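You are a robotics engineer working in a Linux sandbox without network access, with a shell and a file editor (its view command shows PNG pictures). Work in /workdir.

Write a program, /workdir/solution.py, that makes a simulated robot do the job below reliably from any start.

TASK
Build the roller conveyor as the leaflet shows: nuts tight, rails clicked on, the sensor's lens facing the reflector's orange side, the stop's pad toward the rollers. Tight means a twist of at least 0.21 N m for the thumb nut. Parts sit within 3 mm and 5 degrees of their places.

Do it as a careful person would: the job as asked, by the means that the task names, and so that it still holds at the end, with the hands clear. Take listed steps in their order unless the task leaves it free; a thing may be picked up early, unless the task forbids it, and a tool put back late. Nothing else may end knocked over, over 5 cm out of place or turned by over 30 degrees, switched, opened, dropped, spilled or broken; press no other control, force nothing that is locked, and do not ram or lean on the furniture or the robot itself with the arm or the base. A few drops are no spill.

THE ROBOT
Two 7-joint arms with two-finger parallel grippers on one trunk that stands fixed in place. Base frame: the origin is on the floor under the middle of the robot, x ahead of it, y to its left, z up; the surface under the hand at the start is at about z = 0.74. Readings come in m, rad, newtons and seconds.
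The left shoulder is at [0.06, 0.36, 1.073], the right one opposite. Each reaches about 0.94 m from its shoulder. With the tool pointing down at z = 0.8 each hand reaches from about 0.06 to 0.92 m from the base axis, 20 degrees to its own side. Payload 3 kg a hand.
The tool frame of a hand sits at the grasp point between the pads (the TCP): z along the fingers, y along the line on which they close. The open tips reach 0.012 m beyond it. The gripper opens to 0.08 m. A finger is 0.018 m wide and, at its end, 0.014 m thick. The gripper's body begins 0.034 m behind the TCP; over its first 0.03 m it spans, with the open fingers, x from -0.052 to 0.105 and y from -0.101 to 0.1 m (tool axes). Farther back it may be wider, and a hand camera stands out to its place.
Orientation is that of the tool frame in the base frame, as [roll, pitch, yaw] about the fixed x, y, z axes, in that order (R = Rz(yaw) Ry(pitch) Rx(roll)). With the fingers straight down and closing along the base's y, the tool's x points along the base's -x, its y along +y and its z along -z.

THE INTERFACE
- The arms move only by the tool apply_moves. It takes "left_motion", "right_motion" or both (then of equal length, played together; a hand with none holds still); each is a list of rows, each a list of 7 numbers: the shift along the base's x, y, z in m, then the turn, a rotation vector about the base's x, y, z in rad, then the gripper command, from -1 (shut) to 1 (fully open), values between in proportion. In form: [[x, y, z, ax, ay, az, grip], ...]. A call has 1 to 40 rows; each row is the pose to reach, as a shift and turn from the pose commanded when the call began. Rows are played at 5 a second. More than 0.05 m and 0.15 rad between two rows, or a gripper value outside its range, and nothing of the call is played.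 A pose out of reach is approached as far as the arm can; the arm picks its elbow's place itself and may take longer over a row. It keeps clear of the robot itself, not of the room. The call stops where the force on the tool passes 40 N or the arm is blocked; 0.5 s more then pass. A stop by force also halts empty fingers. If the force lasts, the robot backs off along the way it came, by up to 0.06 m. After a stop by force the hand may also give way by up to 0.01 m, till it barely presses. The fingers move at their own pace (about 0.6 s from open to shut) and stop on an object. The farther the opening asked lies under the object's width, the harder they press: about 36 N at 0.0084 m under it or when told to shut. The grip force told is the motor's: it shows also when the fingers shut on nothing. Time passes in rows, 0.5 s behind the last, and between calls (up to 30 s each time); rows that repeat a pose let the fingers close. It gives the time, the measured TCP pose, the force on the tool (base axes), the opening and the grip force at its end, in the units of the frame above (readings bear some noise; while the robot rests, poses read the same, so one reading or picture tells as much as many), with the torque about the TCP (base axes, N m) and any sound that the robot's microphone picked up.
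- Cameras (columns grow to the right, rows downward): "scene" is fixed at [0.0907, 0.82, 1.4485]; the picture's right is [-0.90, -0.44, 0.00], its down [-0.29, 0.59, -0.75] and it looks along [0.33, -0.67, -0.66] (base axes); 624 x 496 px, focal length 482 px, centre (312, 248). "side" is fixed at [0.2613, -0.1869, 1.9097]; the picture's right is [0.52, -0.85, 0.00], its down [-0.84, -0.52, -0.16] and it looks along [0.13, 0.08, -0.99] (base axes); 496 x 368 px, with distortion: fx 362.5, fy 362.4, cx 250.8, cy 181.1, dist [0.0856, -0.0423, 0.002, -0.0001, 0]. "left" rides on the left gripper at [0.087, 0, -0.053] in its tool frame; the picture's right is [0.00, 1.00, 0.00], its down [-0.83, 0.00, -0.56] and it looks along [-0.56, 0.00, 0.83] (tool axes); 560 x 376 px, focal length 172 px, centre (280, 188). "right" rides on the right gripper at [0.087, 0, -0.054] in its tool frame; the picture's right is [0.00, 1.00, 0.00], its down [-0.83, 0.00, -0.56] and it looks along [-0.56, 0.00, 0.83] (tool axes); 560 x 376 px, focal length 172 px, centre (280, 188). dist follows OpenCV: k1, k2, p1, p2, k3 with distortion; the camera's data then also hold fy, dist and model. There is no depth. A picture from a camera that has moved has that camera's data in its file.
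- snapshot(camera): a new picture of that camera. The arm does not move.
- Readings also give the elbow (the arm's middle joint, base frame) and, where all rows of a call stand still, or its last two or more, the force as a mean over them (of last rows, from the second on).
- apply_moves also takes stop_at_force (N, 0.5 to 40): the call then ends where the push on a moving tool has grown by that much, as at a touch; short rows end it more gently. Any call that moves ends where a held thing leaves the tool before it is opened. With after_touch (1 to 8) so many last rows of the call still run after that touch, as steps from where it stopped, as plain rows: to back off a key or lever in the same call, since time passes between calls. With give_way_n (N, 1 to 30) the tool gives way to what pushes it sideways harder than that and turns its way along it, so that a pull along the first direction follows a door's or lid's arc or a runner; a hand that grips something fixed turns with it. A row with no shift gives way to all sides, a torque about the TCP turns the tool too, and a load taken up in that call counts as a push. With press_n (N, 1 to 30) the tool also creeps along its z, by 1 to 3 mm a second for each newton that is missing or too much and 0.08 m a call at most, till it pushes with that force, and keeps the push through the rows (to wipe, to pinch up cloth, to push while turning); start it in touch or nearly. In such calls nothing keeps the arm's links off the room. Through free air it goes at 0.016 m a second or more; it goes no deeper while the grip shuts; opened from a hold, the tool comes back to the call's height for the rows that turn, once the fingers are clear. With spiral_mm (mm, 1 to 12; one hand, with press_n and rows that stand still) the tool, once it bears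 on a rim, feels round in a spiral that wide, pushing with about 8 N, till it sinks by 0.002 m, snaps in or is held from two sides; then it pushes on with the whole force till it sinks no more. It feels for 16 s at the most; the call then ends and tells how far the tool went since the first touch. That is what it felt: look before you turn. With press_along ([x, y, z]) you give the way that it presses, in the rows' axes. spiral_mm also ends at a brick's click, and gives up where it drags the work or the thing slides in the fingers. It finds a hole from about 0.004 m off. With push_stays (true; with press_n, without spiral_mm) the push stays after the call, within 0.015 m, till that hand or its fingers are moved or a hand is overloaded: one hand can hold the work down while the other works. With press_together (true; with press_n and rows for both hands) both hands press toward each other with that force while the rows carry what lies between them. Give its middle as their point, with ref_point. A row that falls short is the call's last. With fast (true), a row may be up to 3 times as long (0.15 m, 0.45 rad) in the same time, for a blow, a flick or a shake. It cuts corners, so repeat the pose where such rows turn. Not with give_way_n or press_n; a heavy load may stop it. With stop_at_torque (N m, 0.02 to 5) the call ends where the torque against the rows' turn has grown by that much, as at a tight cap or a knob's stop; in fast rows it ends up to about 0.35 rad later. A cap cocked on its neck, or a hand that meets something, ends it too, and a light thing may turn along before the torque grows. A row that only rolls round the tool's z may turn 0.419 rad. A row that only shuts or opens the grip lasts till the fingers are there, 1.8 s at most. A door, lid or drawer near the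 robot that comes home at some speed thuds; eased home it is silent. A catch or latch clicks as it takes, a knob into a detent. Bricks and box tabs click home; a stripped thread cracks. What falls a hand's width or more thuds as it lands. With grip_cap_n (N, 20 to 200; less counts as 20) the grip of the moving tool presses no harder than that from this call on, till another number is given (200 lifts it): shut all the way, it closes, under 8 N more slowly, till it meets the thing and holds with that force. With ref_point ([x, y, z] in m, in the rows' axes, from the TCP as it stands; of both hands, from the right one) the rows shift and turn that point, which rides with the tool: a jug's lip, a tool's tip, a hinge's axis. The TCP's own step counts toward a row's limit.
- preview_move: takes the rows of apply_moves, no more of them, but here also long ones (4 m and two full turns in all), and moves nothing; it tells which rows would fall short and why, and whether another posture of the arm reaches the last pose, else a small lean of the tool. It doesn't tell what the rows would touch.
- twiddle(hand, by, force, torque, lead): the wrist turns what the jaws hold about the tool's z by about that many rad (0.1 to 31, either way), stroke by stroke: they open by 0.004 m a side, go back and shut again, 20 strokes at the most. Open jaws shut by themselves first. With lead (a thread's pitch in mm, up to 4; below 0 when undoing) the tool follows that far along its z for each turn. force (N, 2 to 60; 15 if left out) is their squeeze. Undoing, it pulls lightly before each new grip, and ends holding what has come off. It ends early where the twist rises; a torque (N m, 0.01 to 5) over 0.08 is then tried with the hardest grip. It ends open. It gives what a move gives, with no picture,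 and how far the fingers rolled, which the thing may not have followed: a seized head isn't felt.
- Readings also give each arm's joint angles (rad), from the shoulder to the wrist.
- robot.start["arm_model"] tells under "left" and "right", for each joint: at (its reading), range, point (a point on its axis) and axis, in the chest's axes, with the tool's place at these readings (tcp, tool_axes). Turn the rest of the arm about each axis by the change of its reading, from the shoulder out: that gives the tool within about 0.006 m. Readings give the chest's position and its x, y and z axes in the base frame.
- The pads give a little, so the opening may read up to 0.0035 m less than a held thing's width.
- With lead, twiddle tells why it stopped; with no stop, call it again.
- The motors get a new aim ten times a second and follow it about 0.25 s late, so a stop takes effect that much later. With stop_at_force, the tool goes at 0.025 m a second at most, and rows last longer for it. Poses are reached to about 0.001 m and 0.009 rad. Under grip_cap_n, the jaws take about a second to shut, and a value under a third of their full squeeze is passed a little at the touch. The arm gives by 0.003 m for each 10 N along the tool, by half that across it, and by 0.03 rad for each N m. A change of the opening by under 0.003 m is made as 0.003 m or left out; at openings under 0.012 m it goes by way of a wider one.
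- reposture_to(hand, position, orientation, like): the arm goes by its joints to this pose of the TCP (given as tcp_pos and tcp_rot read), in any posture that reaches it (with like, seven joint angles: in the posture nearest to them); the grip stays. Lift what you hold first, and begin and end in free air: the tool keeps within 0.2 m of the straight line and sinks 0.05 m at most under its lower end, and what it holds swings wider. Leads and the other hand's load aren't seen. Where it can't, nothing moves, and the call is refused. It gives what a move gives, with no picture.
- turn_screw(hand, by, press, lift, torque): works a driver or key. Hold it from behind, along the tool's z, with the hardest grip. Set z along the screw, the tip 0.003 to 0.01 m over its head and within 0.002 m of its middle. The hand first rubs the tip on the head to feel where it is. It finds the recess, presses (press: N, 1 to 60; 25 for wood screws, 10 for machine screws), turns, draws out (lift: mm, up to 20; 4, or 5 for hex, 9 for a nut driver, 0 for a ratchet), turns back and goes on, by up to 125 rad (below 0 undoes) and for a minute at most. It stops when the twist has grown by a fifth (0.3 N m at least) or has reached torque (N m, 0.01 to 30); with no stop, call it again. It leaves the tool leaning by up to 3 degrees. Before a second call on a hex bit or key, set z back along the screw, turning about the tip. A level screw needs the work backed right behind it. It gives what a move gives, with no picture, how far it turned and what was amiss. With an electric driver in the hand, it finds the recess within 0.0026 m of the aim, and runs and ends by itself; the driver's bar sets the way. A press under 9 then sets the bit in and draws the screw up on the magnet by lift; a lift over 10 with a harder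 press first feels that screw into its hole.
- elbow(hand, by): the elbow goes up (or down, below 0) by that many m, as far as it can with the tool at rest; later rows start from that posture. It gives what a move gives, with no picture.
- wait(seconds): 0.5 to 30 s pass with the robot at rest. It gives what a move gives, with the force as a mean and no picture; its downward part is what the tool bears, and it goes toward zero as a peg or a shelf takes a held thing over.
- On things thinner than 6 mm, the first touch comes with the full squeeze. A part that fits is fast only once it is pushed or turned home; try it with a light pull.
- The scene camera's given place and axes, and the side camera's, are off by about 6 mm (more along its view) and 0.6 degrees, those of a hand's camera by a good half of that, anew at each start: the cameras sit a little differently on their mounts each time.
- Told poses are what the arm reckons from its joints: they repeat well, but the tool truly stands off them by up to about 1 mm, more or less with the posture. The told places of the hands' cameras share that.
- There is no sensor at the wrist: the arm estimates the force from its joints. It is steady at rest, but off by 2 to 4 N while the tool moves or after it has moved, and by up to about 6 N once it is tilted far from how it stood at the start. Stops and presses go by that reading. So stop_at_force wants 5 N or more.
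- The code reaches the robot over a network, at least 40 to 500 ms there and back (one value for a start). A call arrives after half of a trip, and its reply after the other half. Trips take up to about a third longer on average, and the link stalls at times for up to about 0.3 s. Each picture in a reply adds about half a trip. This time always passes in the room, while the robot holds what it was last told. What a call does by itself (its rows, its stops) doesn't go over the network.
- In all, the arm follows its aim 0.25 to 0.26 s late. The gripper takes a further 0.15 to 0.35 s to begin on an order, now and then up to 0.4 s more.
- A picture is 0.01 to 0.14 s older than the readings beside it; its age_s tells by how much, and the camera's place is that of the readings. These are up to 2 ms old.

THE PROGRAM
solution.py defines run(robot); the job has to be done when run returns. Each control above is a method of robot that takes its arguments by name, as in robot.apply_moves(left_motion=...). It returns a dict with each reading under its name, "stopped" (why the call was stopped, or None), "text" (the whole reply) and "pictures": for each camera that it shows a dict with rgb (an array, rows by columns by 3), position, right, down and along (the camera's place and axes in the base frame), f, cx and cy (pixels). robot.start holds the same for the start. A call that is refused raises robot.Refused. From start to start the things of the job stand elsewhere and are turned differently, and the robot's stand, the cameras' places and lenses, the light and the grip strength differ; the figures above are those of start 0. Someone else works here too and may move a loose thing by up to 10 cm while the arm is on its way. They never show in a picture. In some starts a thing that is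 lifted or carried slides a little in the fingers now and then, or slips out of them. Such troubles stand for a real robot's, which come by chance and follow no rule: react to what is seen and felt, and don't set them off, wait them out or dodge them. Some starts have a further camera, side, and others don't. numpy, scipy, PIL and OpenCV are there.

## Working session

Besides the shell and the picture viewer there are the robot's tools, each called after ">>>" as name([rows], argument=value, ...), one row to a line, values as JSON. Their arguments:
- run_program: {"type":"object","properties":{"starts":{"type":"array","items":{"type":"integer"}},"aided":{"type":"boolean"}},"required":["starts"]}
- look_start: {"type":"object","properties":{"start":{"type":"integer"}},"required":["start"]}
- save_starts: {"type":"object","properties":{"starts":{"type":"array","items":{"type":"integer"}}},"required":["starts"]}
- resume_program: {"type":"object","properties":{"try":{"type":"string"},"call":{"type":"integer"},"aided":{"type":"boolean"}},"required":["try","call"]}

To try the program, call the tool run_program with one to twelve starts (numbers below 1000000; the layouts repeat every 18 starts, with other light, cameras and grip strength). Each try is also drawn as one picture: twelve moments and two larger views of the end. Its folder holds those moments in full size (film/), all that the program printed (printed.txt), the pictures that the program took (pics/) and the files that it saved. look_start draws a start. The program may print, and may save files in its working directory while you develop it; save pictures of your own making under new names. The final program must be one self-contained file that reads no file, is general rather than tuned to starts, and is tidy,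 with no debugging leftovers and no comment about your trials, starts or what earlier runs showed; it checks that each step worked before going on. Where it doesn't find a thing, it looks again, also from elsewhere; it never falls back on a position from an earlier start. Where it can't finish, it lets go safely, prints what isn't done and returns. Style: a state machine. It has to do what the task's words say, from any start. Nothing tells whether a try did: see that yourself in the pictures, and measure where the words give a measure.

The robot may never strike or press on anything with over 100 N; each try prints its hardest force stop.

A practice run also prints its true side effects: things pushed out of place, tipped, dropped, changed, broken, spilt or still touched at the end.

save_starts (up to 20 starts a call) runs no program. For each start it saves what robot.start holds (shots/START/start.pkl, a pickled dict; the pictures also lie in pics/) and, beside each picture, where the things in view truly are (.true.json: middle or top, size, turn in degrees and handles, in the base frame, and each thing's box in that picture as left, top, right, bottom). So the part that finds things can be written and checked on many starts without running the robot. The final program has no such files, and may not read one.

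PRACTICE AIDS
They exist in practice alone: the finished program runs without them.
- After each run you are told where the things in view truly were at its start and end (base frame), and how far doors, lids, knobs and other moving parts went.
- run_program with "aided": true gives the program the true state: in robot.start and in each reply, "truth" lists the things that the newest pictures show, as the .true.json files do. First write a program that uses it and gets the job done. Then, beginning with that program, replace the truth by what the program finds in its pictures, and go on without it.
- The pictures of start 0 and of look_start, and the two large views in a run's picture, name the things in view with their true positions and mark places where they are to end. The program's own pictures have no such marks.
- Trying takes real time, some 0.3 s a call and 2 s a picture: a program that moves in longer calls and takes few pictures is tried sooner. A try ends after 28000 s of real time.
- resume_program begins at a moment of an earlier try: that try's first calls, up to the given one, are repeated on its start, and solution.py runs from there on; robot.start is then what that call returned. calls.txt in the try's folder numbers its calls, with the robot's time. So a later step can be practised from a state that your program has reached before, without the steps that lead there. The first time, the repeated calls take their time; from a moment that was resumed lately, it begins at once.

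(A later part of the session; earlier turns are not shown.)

View /workdir/v/a.png

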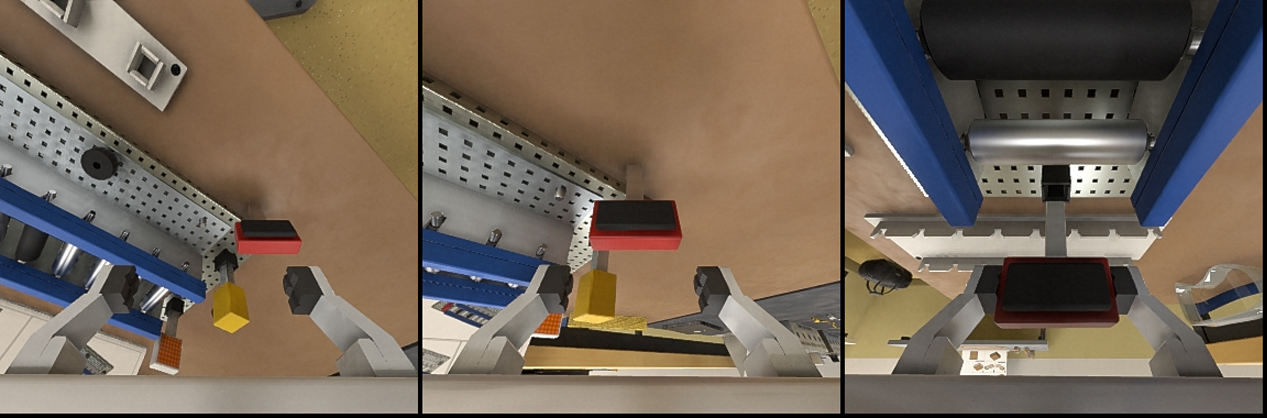

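```bash
cd /workdir; wc -l src/*.py
```

```text
   118 src/10_base.py
   174 src/20_shapes.py
   120 src/30_kit.py
   116 src/40_view.py
   109 src/45_plate.py
   205 src/50_fit.py
   213 src/55_find.py
   226 src/60_world.py
   233 src/70_arm.py
   436 src/80_plan.py
   424 src/90_machine.py
  2374 total
```

```bash
cd /workdir; cat src/10_base.py src/20_shapes.py src/30_kit.py
```

```text
import collections
import contextlib
import functools
import itertools
import math

import cv2
import numpy as np
from scipy import ndimage
from scipy.optimize import least_squares
from scipy.spatial import cKDTree
from scipy.spatial.transform import Rotation
from scipy.stats import theilslopes

DEG = np.pi / 180
EX, EY, EZ = np.eye(3)
HANDS = ("left", "right")


class StepFailed(Exception):
    """A step did not work out; the state machine looks again and retries."""


# ---------------------------------------------------------------- poses (4 x 4)

def shift(x=0.0, y=0.0, z=0.0):
    pose = np.eye(4)
    pose[:3, 3] = x, y, z
    return pose


def turn(vector):
    pose = np.eye(4)
    pose[:3, :3] = cv2.Rodrigues(np.array(vector, float))[0]
    return pose


def flat(x, y, z, yaw=0.0):
    return shift(x, y, z) @ turn(yaw * EZ)


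def inv(pose):
    back = np.eye(4)
    back[:3, :3] = pose[:3, :3].T
    back[:3, 3] = -pose[:3, :3].T @ pose[:3, 3]
    return back


def apply(pose, points):
    return np.asarray(points, float) @ pose[:3, :3].T + pose[:3, 3]


def place_of(pose):
    return pose[:3, 3].copy()


def turn_of(pose):
    return Rotation.from_matrix(pose[:3, :3]).as_rotvec()


def yaw_of(pose):
    """The part of a pose's turn that is about the vertical."""
    return np.arctan2(pose[1, 0] - pose[0, 1], pose[0, 0] + pose[1, 1])


def heading_of(pose):
    """The direction of a pose's x axis, seen from above."""
    return np.arctan2(pose[1, 0], pose[0, 0])


def tilt_of(pose):
    return np.arccos(np.clip(pose[2, 2], -1, 1))


def nudged(pose, step):
    """The pose shifted by step[:3] and turned by step[3:] about its own origin, in base axes."""
    out = turn(step[3:6]) @ pose
    out[:3, 3] = pose[:3, 3] + step[:3]
    return out


def gap_between(start, goal):
    """The step that nudges start onto goal."""
    return np.r_[goal[:3, 3] - start[:3, 3], turn_of(goal @ inv(start))]


def raised(pose, by):
    return shift(z=by) @ pose


def swivelled(pose, angle):
    return nudged(pose, np.r_[0, 0, 0, 0, 0, angle])


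def wrap(angle, period=2 * np.pi):
    return (angle + period / 2) % period - period / 2


def norm(vectors):
    return np.sqrt(np.square(vectors).sum(-1))


def unit(vectors):
    return vectors / (norm(vectors)[..., None] + 1e-12)


def level_grid(low, high, z, step):
    """Points that cover a level rectangle, as rows (x) by columns (y)."""
    x, y = np.meshgrid(np.arange(low[0], high[0], step), np.arange(low[1], high[1], step), indexing="ij")
    return np.stack([x, y, np.full(x.shape, float(z))], -1)


DOWN = turn(np.pi * EY)


def tool_pose(place, yaw=0.0, pitch=0.0, roll=0.0):
    """Fingers down; at yaw 0 the camera is on the robot's side; pitch swings the fingers toward it."""
    return flat(*place, yaw) @ turn(pitch * EY) @ turn(roll * EX) @ DOWN


# ---------------------------------------------------------------- solids

CLOSE_UP = 140.0


class Boxes:
    """A set of oriented boxes: the form in which things hide and hinder each other."""

    def __init__(self, middles, axes, halves):
        self.middles, self.axes, self.halves = middles, axes, halves

    @staticmethod
    def join(sets):
        sets = list(sets) + [Boxes(np.zeros((0, 3)), np.zeros((0, 3, 3)), np.zeros((0, 3)))]
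        return Boxes(*(np.concatenate(column) for column in zip(*((s.middles, s.axes, s.halves) for s in sets))))

    def __getitem__(self, which):
        return Boxes(self.middles[which], self.axes[which], self.halves[which])

    def moved(self, pose):
        return Boxes(apply(pose, self.middles), pose[:3, :3] @ self.axes, self.halves)

    def grown(self, by):
        return Boxes(self.middles, self.axes, self.halves + by)

    def corners(self):
        signs = np.array(list(itertools.product((-1, 1), repeat=3)))
        return self.middles[:, None] + (signs * self.halves[:, None]) @ self.axes.transpose(0, 2, 1)

    def spans(self):
        return (np.abs(self.axes) @ self.halves[..., None])[..., 0]

    def lowest(self):
        return (self.middles - self.spans)[:, 2].min()

    def highest(self):
        return (self.middles + self.spans)[:, 2].max()

    def clearance(self, other, most=15.0):
        """The least distance to the other set (separating axes); negative where they overlap."""
        apart = np.abs(self.middles[:, None] - other.middles) - self.spans[:, None] - other.spans
        mine, theirs = np.nonzero(apart.max(2) < most)
        if not len(mine):
            return most
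        a, b = self[mine], other[theirs]
        rows_a, rows_b = a.axes.transpose(0, 2, 1), b.axes.transpose(0, 2, 1)
        crossed = np.cross(rows_a[:, :, None], rows_b[:, None]).reshape(-1, 9, 3)
        crossed = np.where(norm(crossed)[..., None] > 1e-3, unit(crossed), EZ)
        ways = np.concatenate([rows_a, rows_b, crossed], 1)
        gaps = np.abs(ways @ (a.middles - b.middles)[..., None])
        gaps -= np.abs(ways @ a.axes) @ a.halves[..., None] + np.abs(ways @ b.axes) @ b.halves[..., None]
        return min(most, gaps.max(1).min())

    def hold(self, points, margin=0.0):
        """Which of the points lie inside a box."""
        return (abs((points - self.middles[:, None]) @ self.axes) < self.halves[:, None] + margin).all(2).any(0)

    def entries(self, eye, rays):
        """For each box and ray: after how many lengths the ray enters the box, or infinity."""
        start = (eye - self.middles)[:, None] @ self.axes
        pace = 1 / (rays @ self.axes + 1e-9)
        middle, half = -start * pace, self.halves[:, None] * np.abs(pace)
        enter, leave = (middle - half).max(2), (middle + half).min(2)
        return np.where((enter < leave) & (leave > 0), enter, np.inf)

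    def tops(self, points):
        """The height of the first box that lies straight below each point."""
        start, pace = (points - self.middles[:, None]) @ self.axes, 1 / (1e-9 - self.axes[:, 2:])
        middle, half = -start * pace, self.halves[:, None] * np.abs(pace)
        enter, leave = (middle - half).max(2), (middle + half).min(2)
        return points[:, 2] - np.where((enter < leave) & (enter > 0), enter, 999).min(0)

    def hide(self, points, eye):
        """Which of the points lie behind or inside a box, seen from the eye."""
        low, high = np.r_[points, [eye]].min(0), np.r_[points, [eye]].max(0)
        near = self[((self.middles + self.spans > low) & (self.middles - self.spans < high)).all(1)]
        return (near.entries(eye, points - eye) < 1).any(0)


class Block:
    """A box of one colour, given by its ranges along x, y and z (one number: that far both ways)."""

    def __init__(self, x, y, z, colour="metal"):
        ranges = np.array([(-r, r) if np.isscalar(r) else sorted(r) for r in (x, y, z)], float)
        middle, half = ranges.mean(1), np.diff(ranges)[:, 0] / 2
        self.colour, self.flank = colour, 0.0
        self.boxes = Boxes(middle[None], np.eye(3)[None], half[None])

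    def rims(self):
        middle, half, axes = self.boxes.middles[0], self.boxes.halves[0], np.eye(3)
        rows = []
        for k, s, t in itertools.product(range(3), (-1, 1), (-1, 1)):
            one, two = s * axes[k - 1], t * axes[k - 2]
            for along in spread(half[k]):
                rows.append([middle + (one + two) * half + along * axes[k], axes[k], one, two])
        return np.array(rows).reshape(-1, 4, 3)

    def edges(self, eye):
        """Points on the edges, each with its direction and the normals of the two faces that meet there."""
        return self.rims


class Sieve(Block):
    """A metal block with a grid of holes, given by their places along x and along y."""

    def __init__(self, x, y, z, holes):
        super().__init__(x, y, z)
        corners = self.boxes.corners()[0]
        self.face = level_grid(corners[0] - 6, corners[-1] + 6, corners[-1, 2], 1.0)
        self.holes = np.array([(*place, corners[-1, 2]) for place in itertools.product(*holes)])


class Drum:
    """A cylinder of one colour round the z axis of the given pose."""

    def __init__(self, radius, z, colour="metal", pose=np.eye(4)):
        self.radius, self.colour, self.flank = radius, colour, 0.2 * radius * (colour in ("metal", "gleam"))
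        low, high = (-z, z) if np.isscalar(z) else sorted(z)
        self.pose, self.half = pose @ shift(z=(low + high) / 2), (high - low) / 2
        slab = Block(radius, 0.3 * radius, self.half).boxes
        self.boxes = Boxes.join(slab.moved(self.pose @ turn(k * np.pi / 4 * EZ)) for k in range(4))
        angles = np.linspace(0, 2 * np.pi, 2 * int(4 + 2 * radius), endpoint=False)
        self.rims = np.array([[radius * out + self.half * end, np.cross(EZ, out), out, end]
                              for end in (EZ, -EZ) for out in np.c_[np.cos(angles), np.sin(angles), 0 * angles]])

    def edges(self, eye):
        toward = apply(inv(self.pose), eye) * (1, 1, 0)
        rows = [self.rims[::1 if norm(eye) < CLOSE_UP else 2]]
        if norm(toward) > self.radius:
            grazing = np.arccos(self.radius / norm(toward))
            for sign in (-1, 1):
                angles = np.arctan2(toward[1], toward[0]) + sign * grazing + np.array([0, -0.1, 0.1])
                out, one, two = np.c_[np.cos(angles), np.sin(angles), 0 * angles]
                side = np.tile([self.radius * out, EZ, one, two], (len(spread(self.half)), 1, 1))
                side[:, 0, 2] = spread(self.half)
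                rows.append(side)
        rows = np.concatenate(rows) @ self.pose[:3, :3].T
        rows[:, 0] += self.pose[:3, 3]
        return rows


def spread(half):
    """Evenly spaced places along an edge; long edges are sampled more thinly."""
    count = int(round((2 * half) ** 0.7 / 1.6))
    return ((np.arange(count) + 0.5) * 2 / max(count, 1) - 1) * half


def boxes_of(solids):
    return Boxes.join(solid.boxes for solid in solids)


NOTHING = Boxes.join([])


# ---------------------------------------------------------------- the gripper, in its tool frame

TIP = 12.0
FULL_OPENING = 80.0
CAMERA_PLACE = np.array([87.0, 0.0, -53.5])
HAND = boxes_of([
    Block(24, 101, (-100, -34)), Block(32, 45, (-110, -42)), Block((-53, -28), 18, (-83, -42)),
    Block((72, 110), 16, (-85, -46)), Block((25, 80), 8, (-100, -66)), Block(46, 46, (-290, -105))])


@functools.cache
def fingers(opening):
    half = opening / 2
    steps = ((9, 0, 15, (-1, TIP)), (9.5, 0, 18, (-7, -1)), (10.5, 5, 22, (-14, -7)), (10.5, 5, 26.5, (-34, -14)))
    return boxes_of(Block(x, (s * (half + inner), s * (half + outer)), z)
                    for s in (-1, 1) for x, inner, outer, z in steps)


# ---------------------------------------------------------------- the kit

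PITCH = 12.7
PLATE_HOLES = np.array([18, 31])
SURFACE = 740.0
TABLE = -12.7
TABLE_TOP = ((-255, -610), (430, 620))
TABLE_TO_GREY = np.exp([0, 0.22, 0.48])
WALL_X, WALL_HEIGHT, FLANGE = 45.0, 52.0, 3.2
STUD_X, STUD_HEIGHT, PIN_Y = 88.9, 15.0, 114.3
SLOTS = (np.arange(8) - 3.5) * 35.0
AXLE_HEIGHT, RAIL_HEIGHT = 35.0, 54.5
NUT_CAUGHT, NUT_TIGHT = 18.4, 12.3
SOCKET_HEIGHT = 15.0
PLATE_SOCKETS = ((-60, 172), (60, 172), (0, -172))
HOLDER_SOCKETS = ((-175, -130), (-175, -70), (-175, -10))
SHELF = TABLE + 6.0
LEAFLET_LEAN = 30 * DEG
CLUTTER_HEIGHT = 65.0
ALONG_X = turn(np.pi / 2 * EY)
LENS = shift(z=68) @ ALONG_X


def around(middle, half):
    return middle - half, middle + half


def row(count, middle=0.0):
    return middle + (np.arange(count) - (count - 1) / 2) * PITCH


def slotted_wall(x, y, levels, slots):
    """levels: the heights of the wall's foot, of its slots' bottoms and of its top."""
    teeth = np.r_[x[0], np.c_[slots - 3.5, slots + 3.5].ravel(), x[1]].reshape(-1, 2)
    return [Block(x, around(y, 2), levels[:2])] + [Block(tooth, around(y, 2), levels[1:]) for tooth in teeth]


def roller_solids(colour):
    return [Drum(10, 37.4, colour, ALONG_X)] + [Drum(radius, (s * 37.4, s * end), "metal", ALONG_X)
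                                                 for s in (-1, 1) for radius, end in ((4.8, 41.3), (2.5, 53))]


SOLIDS = {
    "frame": [Sieve(146.05, (-57, -2), (0, FLANGE), (row(23), row(4, -28.85))),
              *slotted_wall((-146.05, 146.05), 0, (0, 32, WALL_HEIGHT), SLOTS)],
    "nut": [Drum(13.6, (-2.3, 9), "black"), Drum(8.6, (-9, -2.3), "black"), Drum(2.8, 9.2)],
    "rubber roller": roller_solids("black"),
    "steel roller": roller_solids("gleam"),
    "rail": [Block(149.5, 6, 9.5, "blue")],
    "reflector": [Block(6.7, 16.7, (51, 83.1), "white"), Block(6, 6, (0, 51)),
                  Block((6.7, 6.9), 15, (51.7, 81.7), "orange")],
    "sensor": [Block(12.7, 11.7, (51, 83.1), "yellow"), Block(6, 6, (0, 51)),
               Drum(9, (12.7, 17.8), "dark", LENS), Drum(7, (17.8, 18.3), "red", LENS)],
    "stop": [Block(7.7, 26.5, (41, 69.3), "red"), Block(6, 6, (0, 41)), Block((7.7, 13.5), 22.5, (46.7, 65.3), "dark")],
}
HULLS = {kind: boxes_of(solids) for kind, solids in SOLIDS.items()}
POSTS = ("reflector", "sensor", "stop")
ROLLERS = ("rubber roller", "steel roller")
LYING = ("rail", "nut", *ROLLERS)
QUARTER_TURNS = [turn(k * np.pi / 2 * EX) for k in range(4)]
POST_ATTITUDES = [np.eye(4), turn(np.pi * EX)] + [ALONG_X @ turn(k * np.pi / 2 * EZ) for k in range(4)]
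TUMBLES = {"nut": [turn(2 * np.pi * k / count * EZ) @ turn(tilt * DEG * EY)
                   for tilt, count in ((0, 1), (15, 1), (50, 7), (90, 9), (135, 6), (180, 1)) for k in range(count)],
           "rail": QUARTER_TURNS}
RAIL_MARKS = SOLIDS["rail"] + [Block(149, 6.3, around(-2.5, 0.5)), Block(146, 3, (-9.9, -9.5))]
PLATE = Sieve(*PLATE_HOLES * PITCH / 2, (TABLE, 0), map(row, PLATE_HOLES))
FIXTURES = boxes_of(
    [PLATE]
    + [Drum(3.7, (0, 11), pose=shift(x, y)) for x in (-STUD_X, STUD_X) for y in (-PIN_Y, PIN_Y)]
    + [Drum(2.5, (0, STUD_HEIGHT), pose=shift(x)) for x in (-STUD_X, STUD_X)]
    + [Block(around(x, 9.5), around(y, 9.5), (0, SOCKET_HEIGHT), "black") for x, y in PLATE_SOCKETS]
    + [Block(around(-175, 20), (-160, 20), (TABLE, SHELF))]
    + [Block(around(x, 9.5), around(y, 9.5), (SHELF, SHELF + SOCKET_HEIGHT)) for x, y in HOLDER_SOCKETS]
    + [Block((-205, 125), around(-288, 52), (TABLE, SHELF))]
    + [block for y in around(-288, 45)
       for block in slotted_wall((-190, 110), y, SHELF + np.array([0, 11, 19]), np.arange(-180, 101, 40))])
TABLE_SLAB = Block(*zip(*TABLE_TOP), (TABLE - 30, TABLE)).boxes
CONVEYOR = Block(104, 152, (0, 64)).boxes
CHANNEL = Block(WALL_X - 8, 140, (0, WALL_HEIGHT)).boxes


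# ---------------------------------------------------------------- the leaflet's steps

class Job:
    """One part to be fitted. It is let go `drop` above its seat; nuts and rails are then made fast."""

    def __init__(self, name, kind, seat, drop=0.0):
        self.name, self.kind, self.seat, self.drop = name, kind, seat, drop
        self.part, self.fast, self.failures = None, False, 0

    def takes(self, part):
        """Whether the part sits in this job's place."""
        if part.kind != self.kind:
            return False
        off = place_of(part.pose) - place_of(self.seat)
        if self.kind == "nut":
            return norm(off[:2]) < 3 and off[2] < self.drop + 2.5 and part.pose[2, 2] > np.cos(8 * DEG)
        axes = np.diag(part.pose.T @ self.seat)[:3]
        return norm(off) < 3 and (abs(axes[0]) if self.kind in LYING else axes.min()) > np.cos(5 * DEG)

    @property
    def done(self):
        return self.part is not None and (self.fast or self.kind not in ("nut", "rail"))


def leaflet_jobs():
    sides = (("far", 1), ("near", -1))
    rubber_slots = (1, 3)
    jobs = [Job(f"{name} frame", "frame", flat(side * WALL_X, 0, 0, side * np.pi / 2)) for name, side in sides]
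    jobs += [Job(f"{name} nut", "nut", shift(side * STUD_X, 0, NUT_TIGHT), NUT_CAUGHT - NUT_TIGHT)
             for name, side in sides]
    jobs += [Job(f"{kind} in slot {slot + 1}", kind, shift(0, SLOTS[slot], AXLE_HEIGHT), 14.5)
             for kind in ROLLERS for slot in reversed(range(len(SLOTS)))
             if (slot in rubber_slots) == (kind == "rubber roller")]
    jobs += [Job(f"{name} rail", "rail", flat(side * WALL_X, 0, RAIL_HEIGHT, np.pi / 2)) for name, side in sides]
    near, far, end = PLATE_SOCKETS
    return jobs + [Job("reflector", "reflector", flat(*far, 0, np.pi)), Job("sensor", "sensor", flat(*near, 0, 0)),
                   Job("stop", "stop", flat(*end, 0, np.pi / 2))]
```

```bash
cd /workdir; cat src/60_world.py
```

```text
# ---------------------------------------------------------------- what is known of the bench

STOCK = {"frame": 2, "rail": 2, "rubber roller": 2, "sensor": 1, "stop": 1, "nut": 2, "steel roller": 6, "reflector": 1}
LEEWAY = {"frame": (5, 5, 2.5, 2, 1, 3), "rail": (6, 3, 4, 1, 1.5, 1.5), "nut": (4, 4, 4, 18, 18, 0.01)} | {
    kind: (9, 4, 1, 0.01, 2, 6) for kind in ROLLERS} | {kind: (5, 5, 5, 12, 12, 16) for kind in POSTS}
STANDING_LEEWAY = {"nut": (4, 4, 4, 2, 2, 0.01)} | {kind: (5, 5, 5, 0.5, 0.5, 20) for kind in POSTS}
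GRASP_LEEWAY, SLIDE_LEEWAY = (0.8, 0.5, 0.6, 0.3, 0.8, 0.3), (4, 0.3, 5, 0.1, 6, 0.1)
LOW_HEIGHTS, ALL_HEIGHTS = (-1, 9), (-1, 9, 33, 56)
PLAUSIBLE, CONVINCING, CLEAR = 0.19, 0.27, 0.35
MOST_DARING = 3.0


class Part:
    def __init__(self, kind, pose, merit=1.0):
        self.kind, self.pose, self.merit = kind, pose, merit

    @property
    def convincing(self):
        return self.merit > CONVINCING

    @property
    def middle(self):
        return apply(self.pose, SOLIDS[self.kind][0].boxes.middles[0])

    @property
    def boxes(self):
        return HULLS[self.kind].moved(self.pose)

    def doubles(self, other):
        """Whether the two are likely one and the same thing, taken to be at different heights."""
        beside = other.body.moved(shift(z=self.middle[2] - other.middle[2]))
        return (self.kind == other.kind and self.body.clearance(beside) < -min(5, 1.5 * beside.halves.min())
                and (self.kind == "nut" or abs(self.pose[:3, 0] @ other.pose[:3, 0]) > 0.9))

    @property
    def tumbled(self):
        return self.kind not in ROLLERS and tilt_of(self.pose) > 25 * DEG

    @property
    def body(self):
        """The main solid, without what may be stuck into other things."""
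        return SOLIDS[self.kind][0].boxes.moved(self.pose)


def nearest_views(views, place, count):
    showing = [view for view in views if view.shows(place[None])[0]]
    return sorted(showing, key=lambda view: norm((view.eye - place) * (1.5, 1.5, 1)))[:count]


def merit_of(kind, pose, views, others):
    """How convincingly the views show such a part in this pose."""
    solids = SOLIDS[kind]
    merit = edge_support(solids, pose, views, others) * np.sqrt(colour_support(solids, pose, views, others))
    if kind == "steel roller":
        return merit * streak_support(pose, views, others)
    # The plate's holes and edges lend some support to any frame that is supposed to lie over it.
    return merit - 0.15 * (kind == "frame")


def match(kind, pose, views, others, doubt):
    """The merit and pose of the best match near a guess; doubt scales how far off the guess may be."""
    standing = kind in STANDING_LEEWAY and abs(pose[2, 2]) > 0.985
    leeway = np.multiply((STANDING_LEEWAY if standing else LEEWAY)[kind], doubt)
    reaches = {"frame": (2, 1)}.get(kind, np.geomspace(7 * doubt, 1.2, 3))
    if kind in LYING:
        pose, leeway, reaches = hunt(SOLIDS[kind], pose, views, others, leeway), leeway / 2, (1,)
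    pose = fit(SOLIDS[kind], pose, views, others, leeway, reaches)
    return merit_of(kind, pose, views, others), pose


def right_way_up(pose, views, others, odds):
    """A rail's pose, rolled over if its groove shows on the other side by more than the odds."""
    rolled = pose @ turn(np.pi * EX)
    own, other = (edge_support(RAIL_MARKS, way, views, others) for way in (pose, rolled))
    return rolled if other > odds * own else pose


def examine(kind, pose, views, others, doubt):
    """Like match, in the nearest views; in full doubt it also tries whether the part has tumbled."""
    views = nearest_views(views, Part(kind, pose).middle, 5)
    merit, pose = match(kind, pose, views, others, doubt)
    if doubt < 1 or kind not in TUMBLES or merit < PLAUSIBLE / 2:
        return merit, pose
    level = pose if kind == "rail" else shift(*place_of(pose))
    found = [(merit, pose)] + [match(kind, level @ tumble, views, others, 1.0) for tumble in TUMBLES[kind]]
    found += [match(kind, pose, views, others, 0.6) for pose in strongest(found, 4)]
    merit, pose = max(found, key=lambda pair: pair[0] * (1.12 if pair[1][2, 2] > 0.997 else 1))
    return merit, right_way_up(pose, views, others, 1.5 ** pose[2, 2]) if kind == "rail" else pose


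def examine_held(kind, held, view):
    """How a part sits in the tool frame: about as it was taken, unless a slide explains the picture much better."""
    solids, pose, pivot = SOLIDS[kind], view.tool @ held, inv(held)
    stayed, slid = (fit(solids, guess, [view], NOTHING, GRASP_LEEWAY, (1.5, 1, 0.7), pivot)
                    for guess in (pose, hunt(solids, pose, [view], NOTHING, SLIDE_LEEWAY, pivot)))
    matt = [solid for solid in solids if solid.colour != "metal"] or solids
    better = edge_support(matt, slid, [view], NOTHING) > 1.4 * edge_support(matt, stayed, [view], NOTHING)
    return inv(view.tool) @ (slid if better else stayed)


def settled(kind, pose, ground):
    """The ways in which a lying part comes to rest near this pose: on its body alone, or on its pins too."""
    found, level = [], flat(*place_of(pose), heading_of(pose))
    half, radius, slopes = SOLIDS[kind][0].boxes.spans[:, 0].max(), -HULLS[kind].lowest(), np.linspace(-0.4, 0.4, 161)
    for length in {half, HULLS[kind].corners()[..., 0].max()}:
        along = np.linspace(1 - length, length - 1, int(length))
        tops = ground.tops(apply(level, along[:, None] * EX + 10 * EZ)) + np.where(abs(along) < half, radius, 2.5)
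        heights = (tops - slopes[:, None] * along).max(1)
        best = (heights + abs(slopes)).argmin()
        lying = shift(z=heights[best] - pose[2, 3]) @ level @ turn(-np.arctan(slopes[best]) * EY)
        found += [lying] * all(abs(lying - other).max() > 0.05 for other in found)
    return found


def rests(kind, pose, others, slack):
    """Whether a part in this pose neither hovers nor sinks into anything."""
    part = Part(kind, pose)
    return min(part.body.clearance(others), part.boxes.lowest() - TABLE, -part.boxes.clearance(others)) > -slack


class World:
    """The parts that have been seen, the jobs that they serve, and what else stands about."""

    def __init__(self):
        self.parts, self.doubts, self.mirages, self.jobs = [], [], [], leaflet_jobs()
        self.daring = 0.0
        # Until the leaflet has been found, all the room behind the plate is left to it.
        self.leaflet, self.clutter = leaflet_at(150, 0, 0, 330), NOTHING

    @property
    def loose(self):
        return [part for part in self.parts if all(job.part is not part for job in self.jobs)]

    def known(self, *but):
        return Boxes.join([FIXTURES, self.leaflet] + [part.boxes for part in self.parts if part not in but])

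    def obstacles(self, *but):
        return Boxes.join([self.known(*but).grown(-self.daring), self.clutter.grown(-6 * self.daring), TABLE_SLAB])

    def add(self, part):
        self.parts.append(part)
        for job in self.jobs:
            if job.part is None and job.takes(part):
                job.part = part

    def forget(self, part):
        self.parts = [other for other in self.parts if other is not part]
        for job in self.jobs:
            if job.part is part:
                job.part = None

    def grow_bolder(self, parts):
        """No way was found to these parts: margins shrink, and then the parts themselves come into doubt."""
        for part in parts if self.daring else ():
            if not part.convincing:
                self.forget(part)
                self.mirages.append(part)
            elif self.daring < MOST_DARING:
                self.doubts.append(part)
        self.daring = min(2 * self.daring + 0.4, MOST_DARING)

    def missing(self, kind):
        return STOCK[kind] - min(STOCK[kind], sum(part.kind == kind for part in self.parts))

    def sighting(self, part, views, doubt):
        """The part as these views show it near its last known pose."""
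        others = self.known(part)
        merit, pose = examine(part.kind, part.pose, views, others, doubt)
        # A frame looks much the same when it is shifted by some holes.
        rivals = [examine(part.kind, guess, views, others, doubt)
                  for guess in (frame_guesses(views, others) if part.kind == "frame" else ())
                  if Part(part.kind, guess).doubles(part)]
        merit, pose = max([(merit, pose)] + [rival for rival in rivals if rival[0] > 1.1 * merit], key=lambda pair: pair[0])
        return Part(part.kind, pose, merit)

    def candidates(self, kind, views, area, heights):
        others = self.known()
        ground = Boxes.join([others, TABLE_SLAB])
        poses, found = guesses(kind, views, area, others, heights), []
        for doubts in ((1.0, 0.4) if kind in ROLLERS else (1.0,), (1.0,), (0.4,)):
            if kind in LYING:
                poses = [lying for pose in poses
                         for lying in (settled(kind, pose, ground) if tilt_of(pose) < 30 * DEG else [pose])]
            found += [examine(kind, pose, views, others, doubt)
                      for pose in poses if rests(kind, pose, ground, 16) for doubt in doubts]
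            poses = strongest([pair for pair in found if rests(kind, pair[1], ground, 6)], 3 + 4 * self.missing(kind))
        return sorted((pair for pair in found if rests(kind, pair[1], ground, 3)), key=lambda pair: -pair[0])

    def is_new(self, part):
        """Whether a find is neither at odds with a known part nor one that has proved false from nearer."""
        false = any(part.doubles(old) and part.merit < old.merit + 0.1
                    and (part.merit < CLEAR or norm(part.middle - old.middle) < 4) for old in self.mirages)
        return part.body.clearance(self.known()) > -3 and not any(map(part.doubles, self.parts)) and not false

    def find_missing(self, views, area, heights, strays=()):
        """Adds the parts that are missing, and any clear find of the stray kinds; weak finds stay in doubt."""
        for kind in [kind for kind in STOCK if self.missing(kind) or kind in strays]:
            for merit, pose in self.candidates(kind, views, area, heights):
                part = Part(kind, pose, merit)
                wanted = merit > PLAUSIBLE if self.missing(kind) else kind in strays and merit > CLEAR
                if wanted and self.is_new(part):
                    self.add(part)
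                    self.doubts += [part] * (not part.convincing)

    def review(self, sought, views):
        """Takes in what close views show of a sought part; parts round it that they do not bear out come into doubt."""
        reach = 130 + np.ptp(sought.boxes.corners(), axis=(0, 1)).max() / 2
        area = np.clip([sought.middle[:2] - reach, sought.middle[:2] + reach], *TABLE_TOP)
        self.forget(sought)
        faint = [part for part in self.loose if sum(view.watches(part.middle, self.known(part)) for view in views) > 1
                 and self.sighting(part, views, 0.3).merit < PLAUSIBLE]
        seen = self.sighting(sought, views, 1.0)
        possible = any(job.takes(seen) for job in self.jobs if job.part is None) or (
            self.is_new(seen) and rests(seen.kind, seen.pose, Boxes.join([self.known(), TABLE_SLAB]), 3))
        if possible and seen.convincing:
            self.add(seen)
        count = len(self.parts)
        self.find_missing(views, area, ALL_HEIGHTS, {part.kind for part in self.loose} & {*ROLLERS})
        faint += [part for part in self.parts[count:] if norm((part.middle - sought.middle)[:2]) > 90]
        if possible and seen.merit > PLAUSIBLE and self.missing(seen.kind) and not any(map(seen.doubles, self.parts)):
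            self.add(seen)
        if seen not in self.parts and not sought.convincing:
            self.mirages.append(sought)
        self.doubts += faint
```

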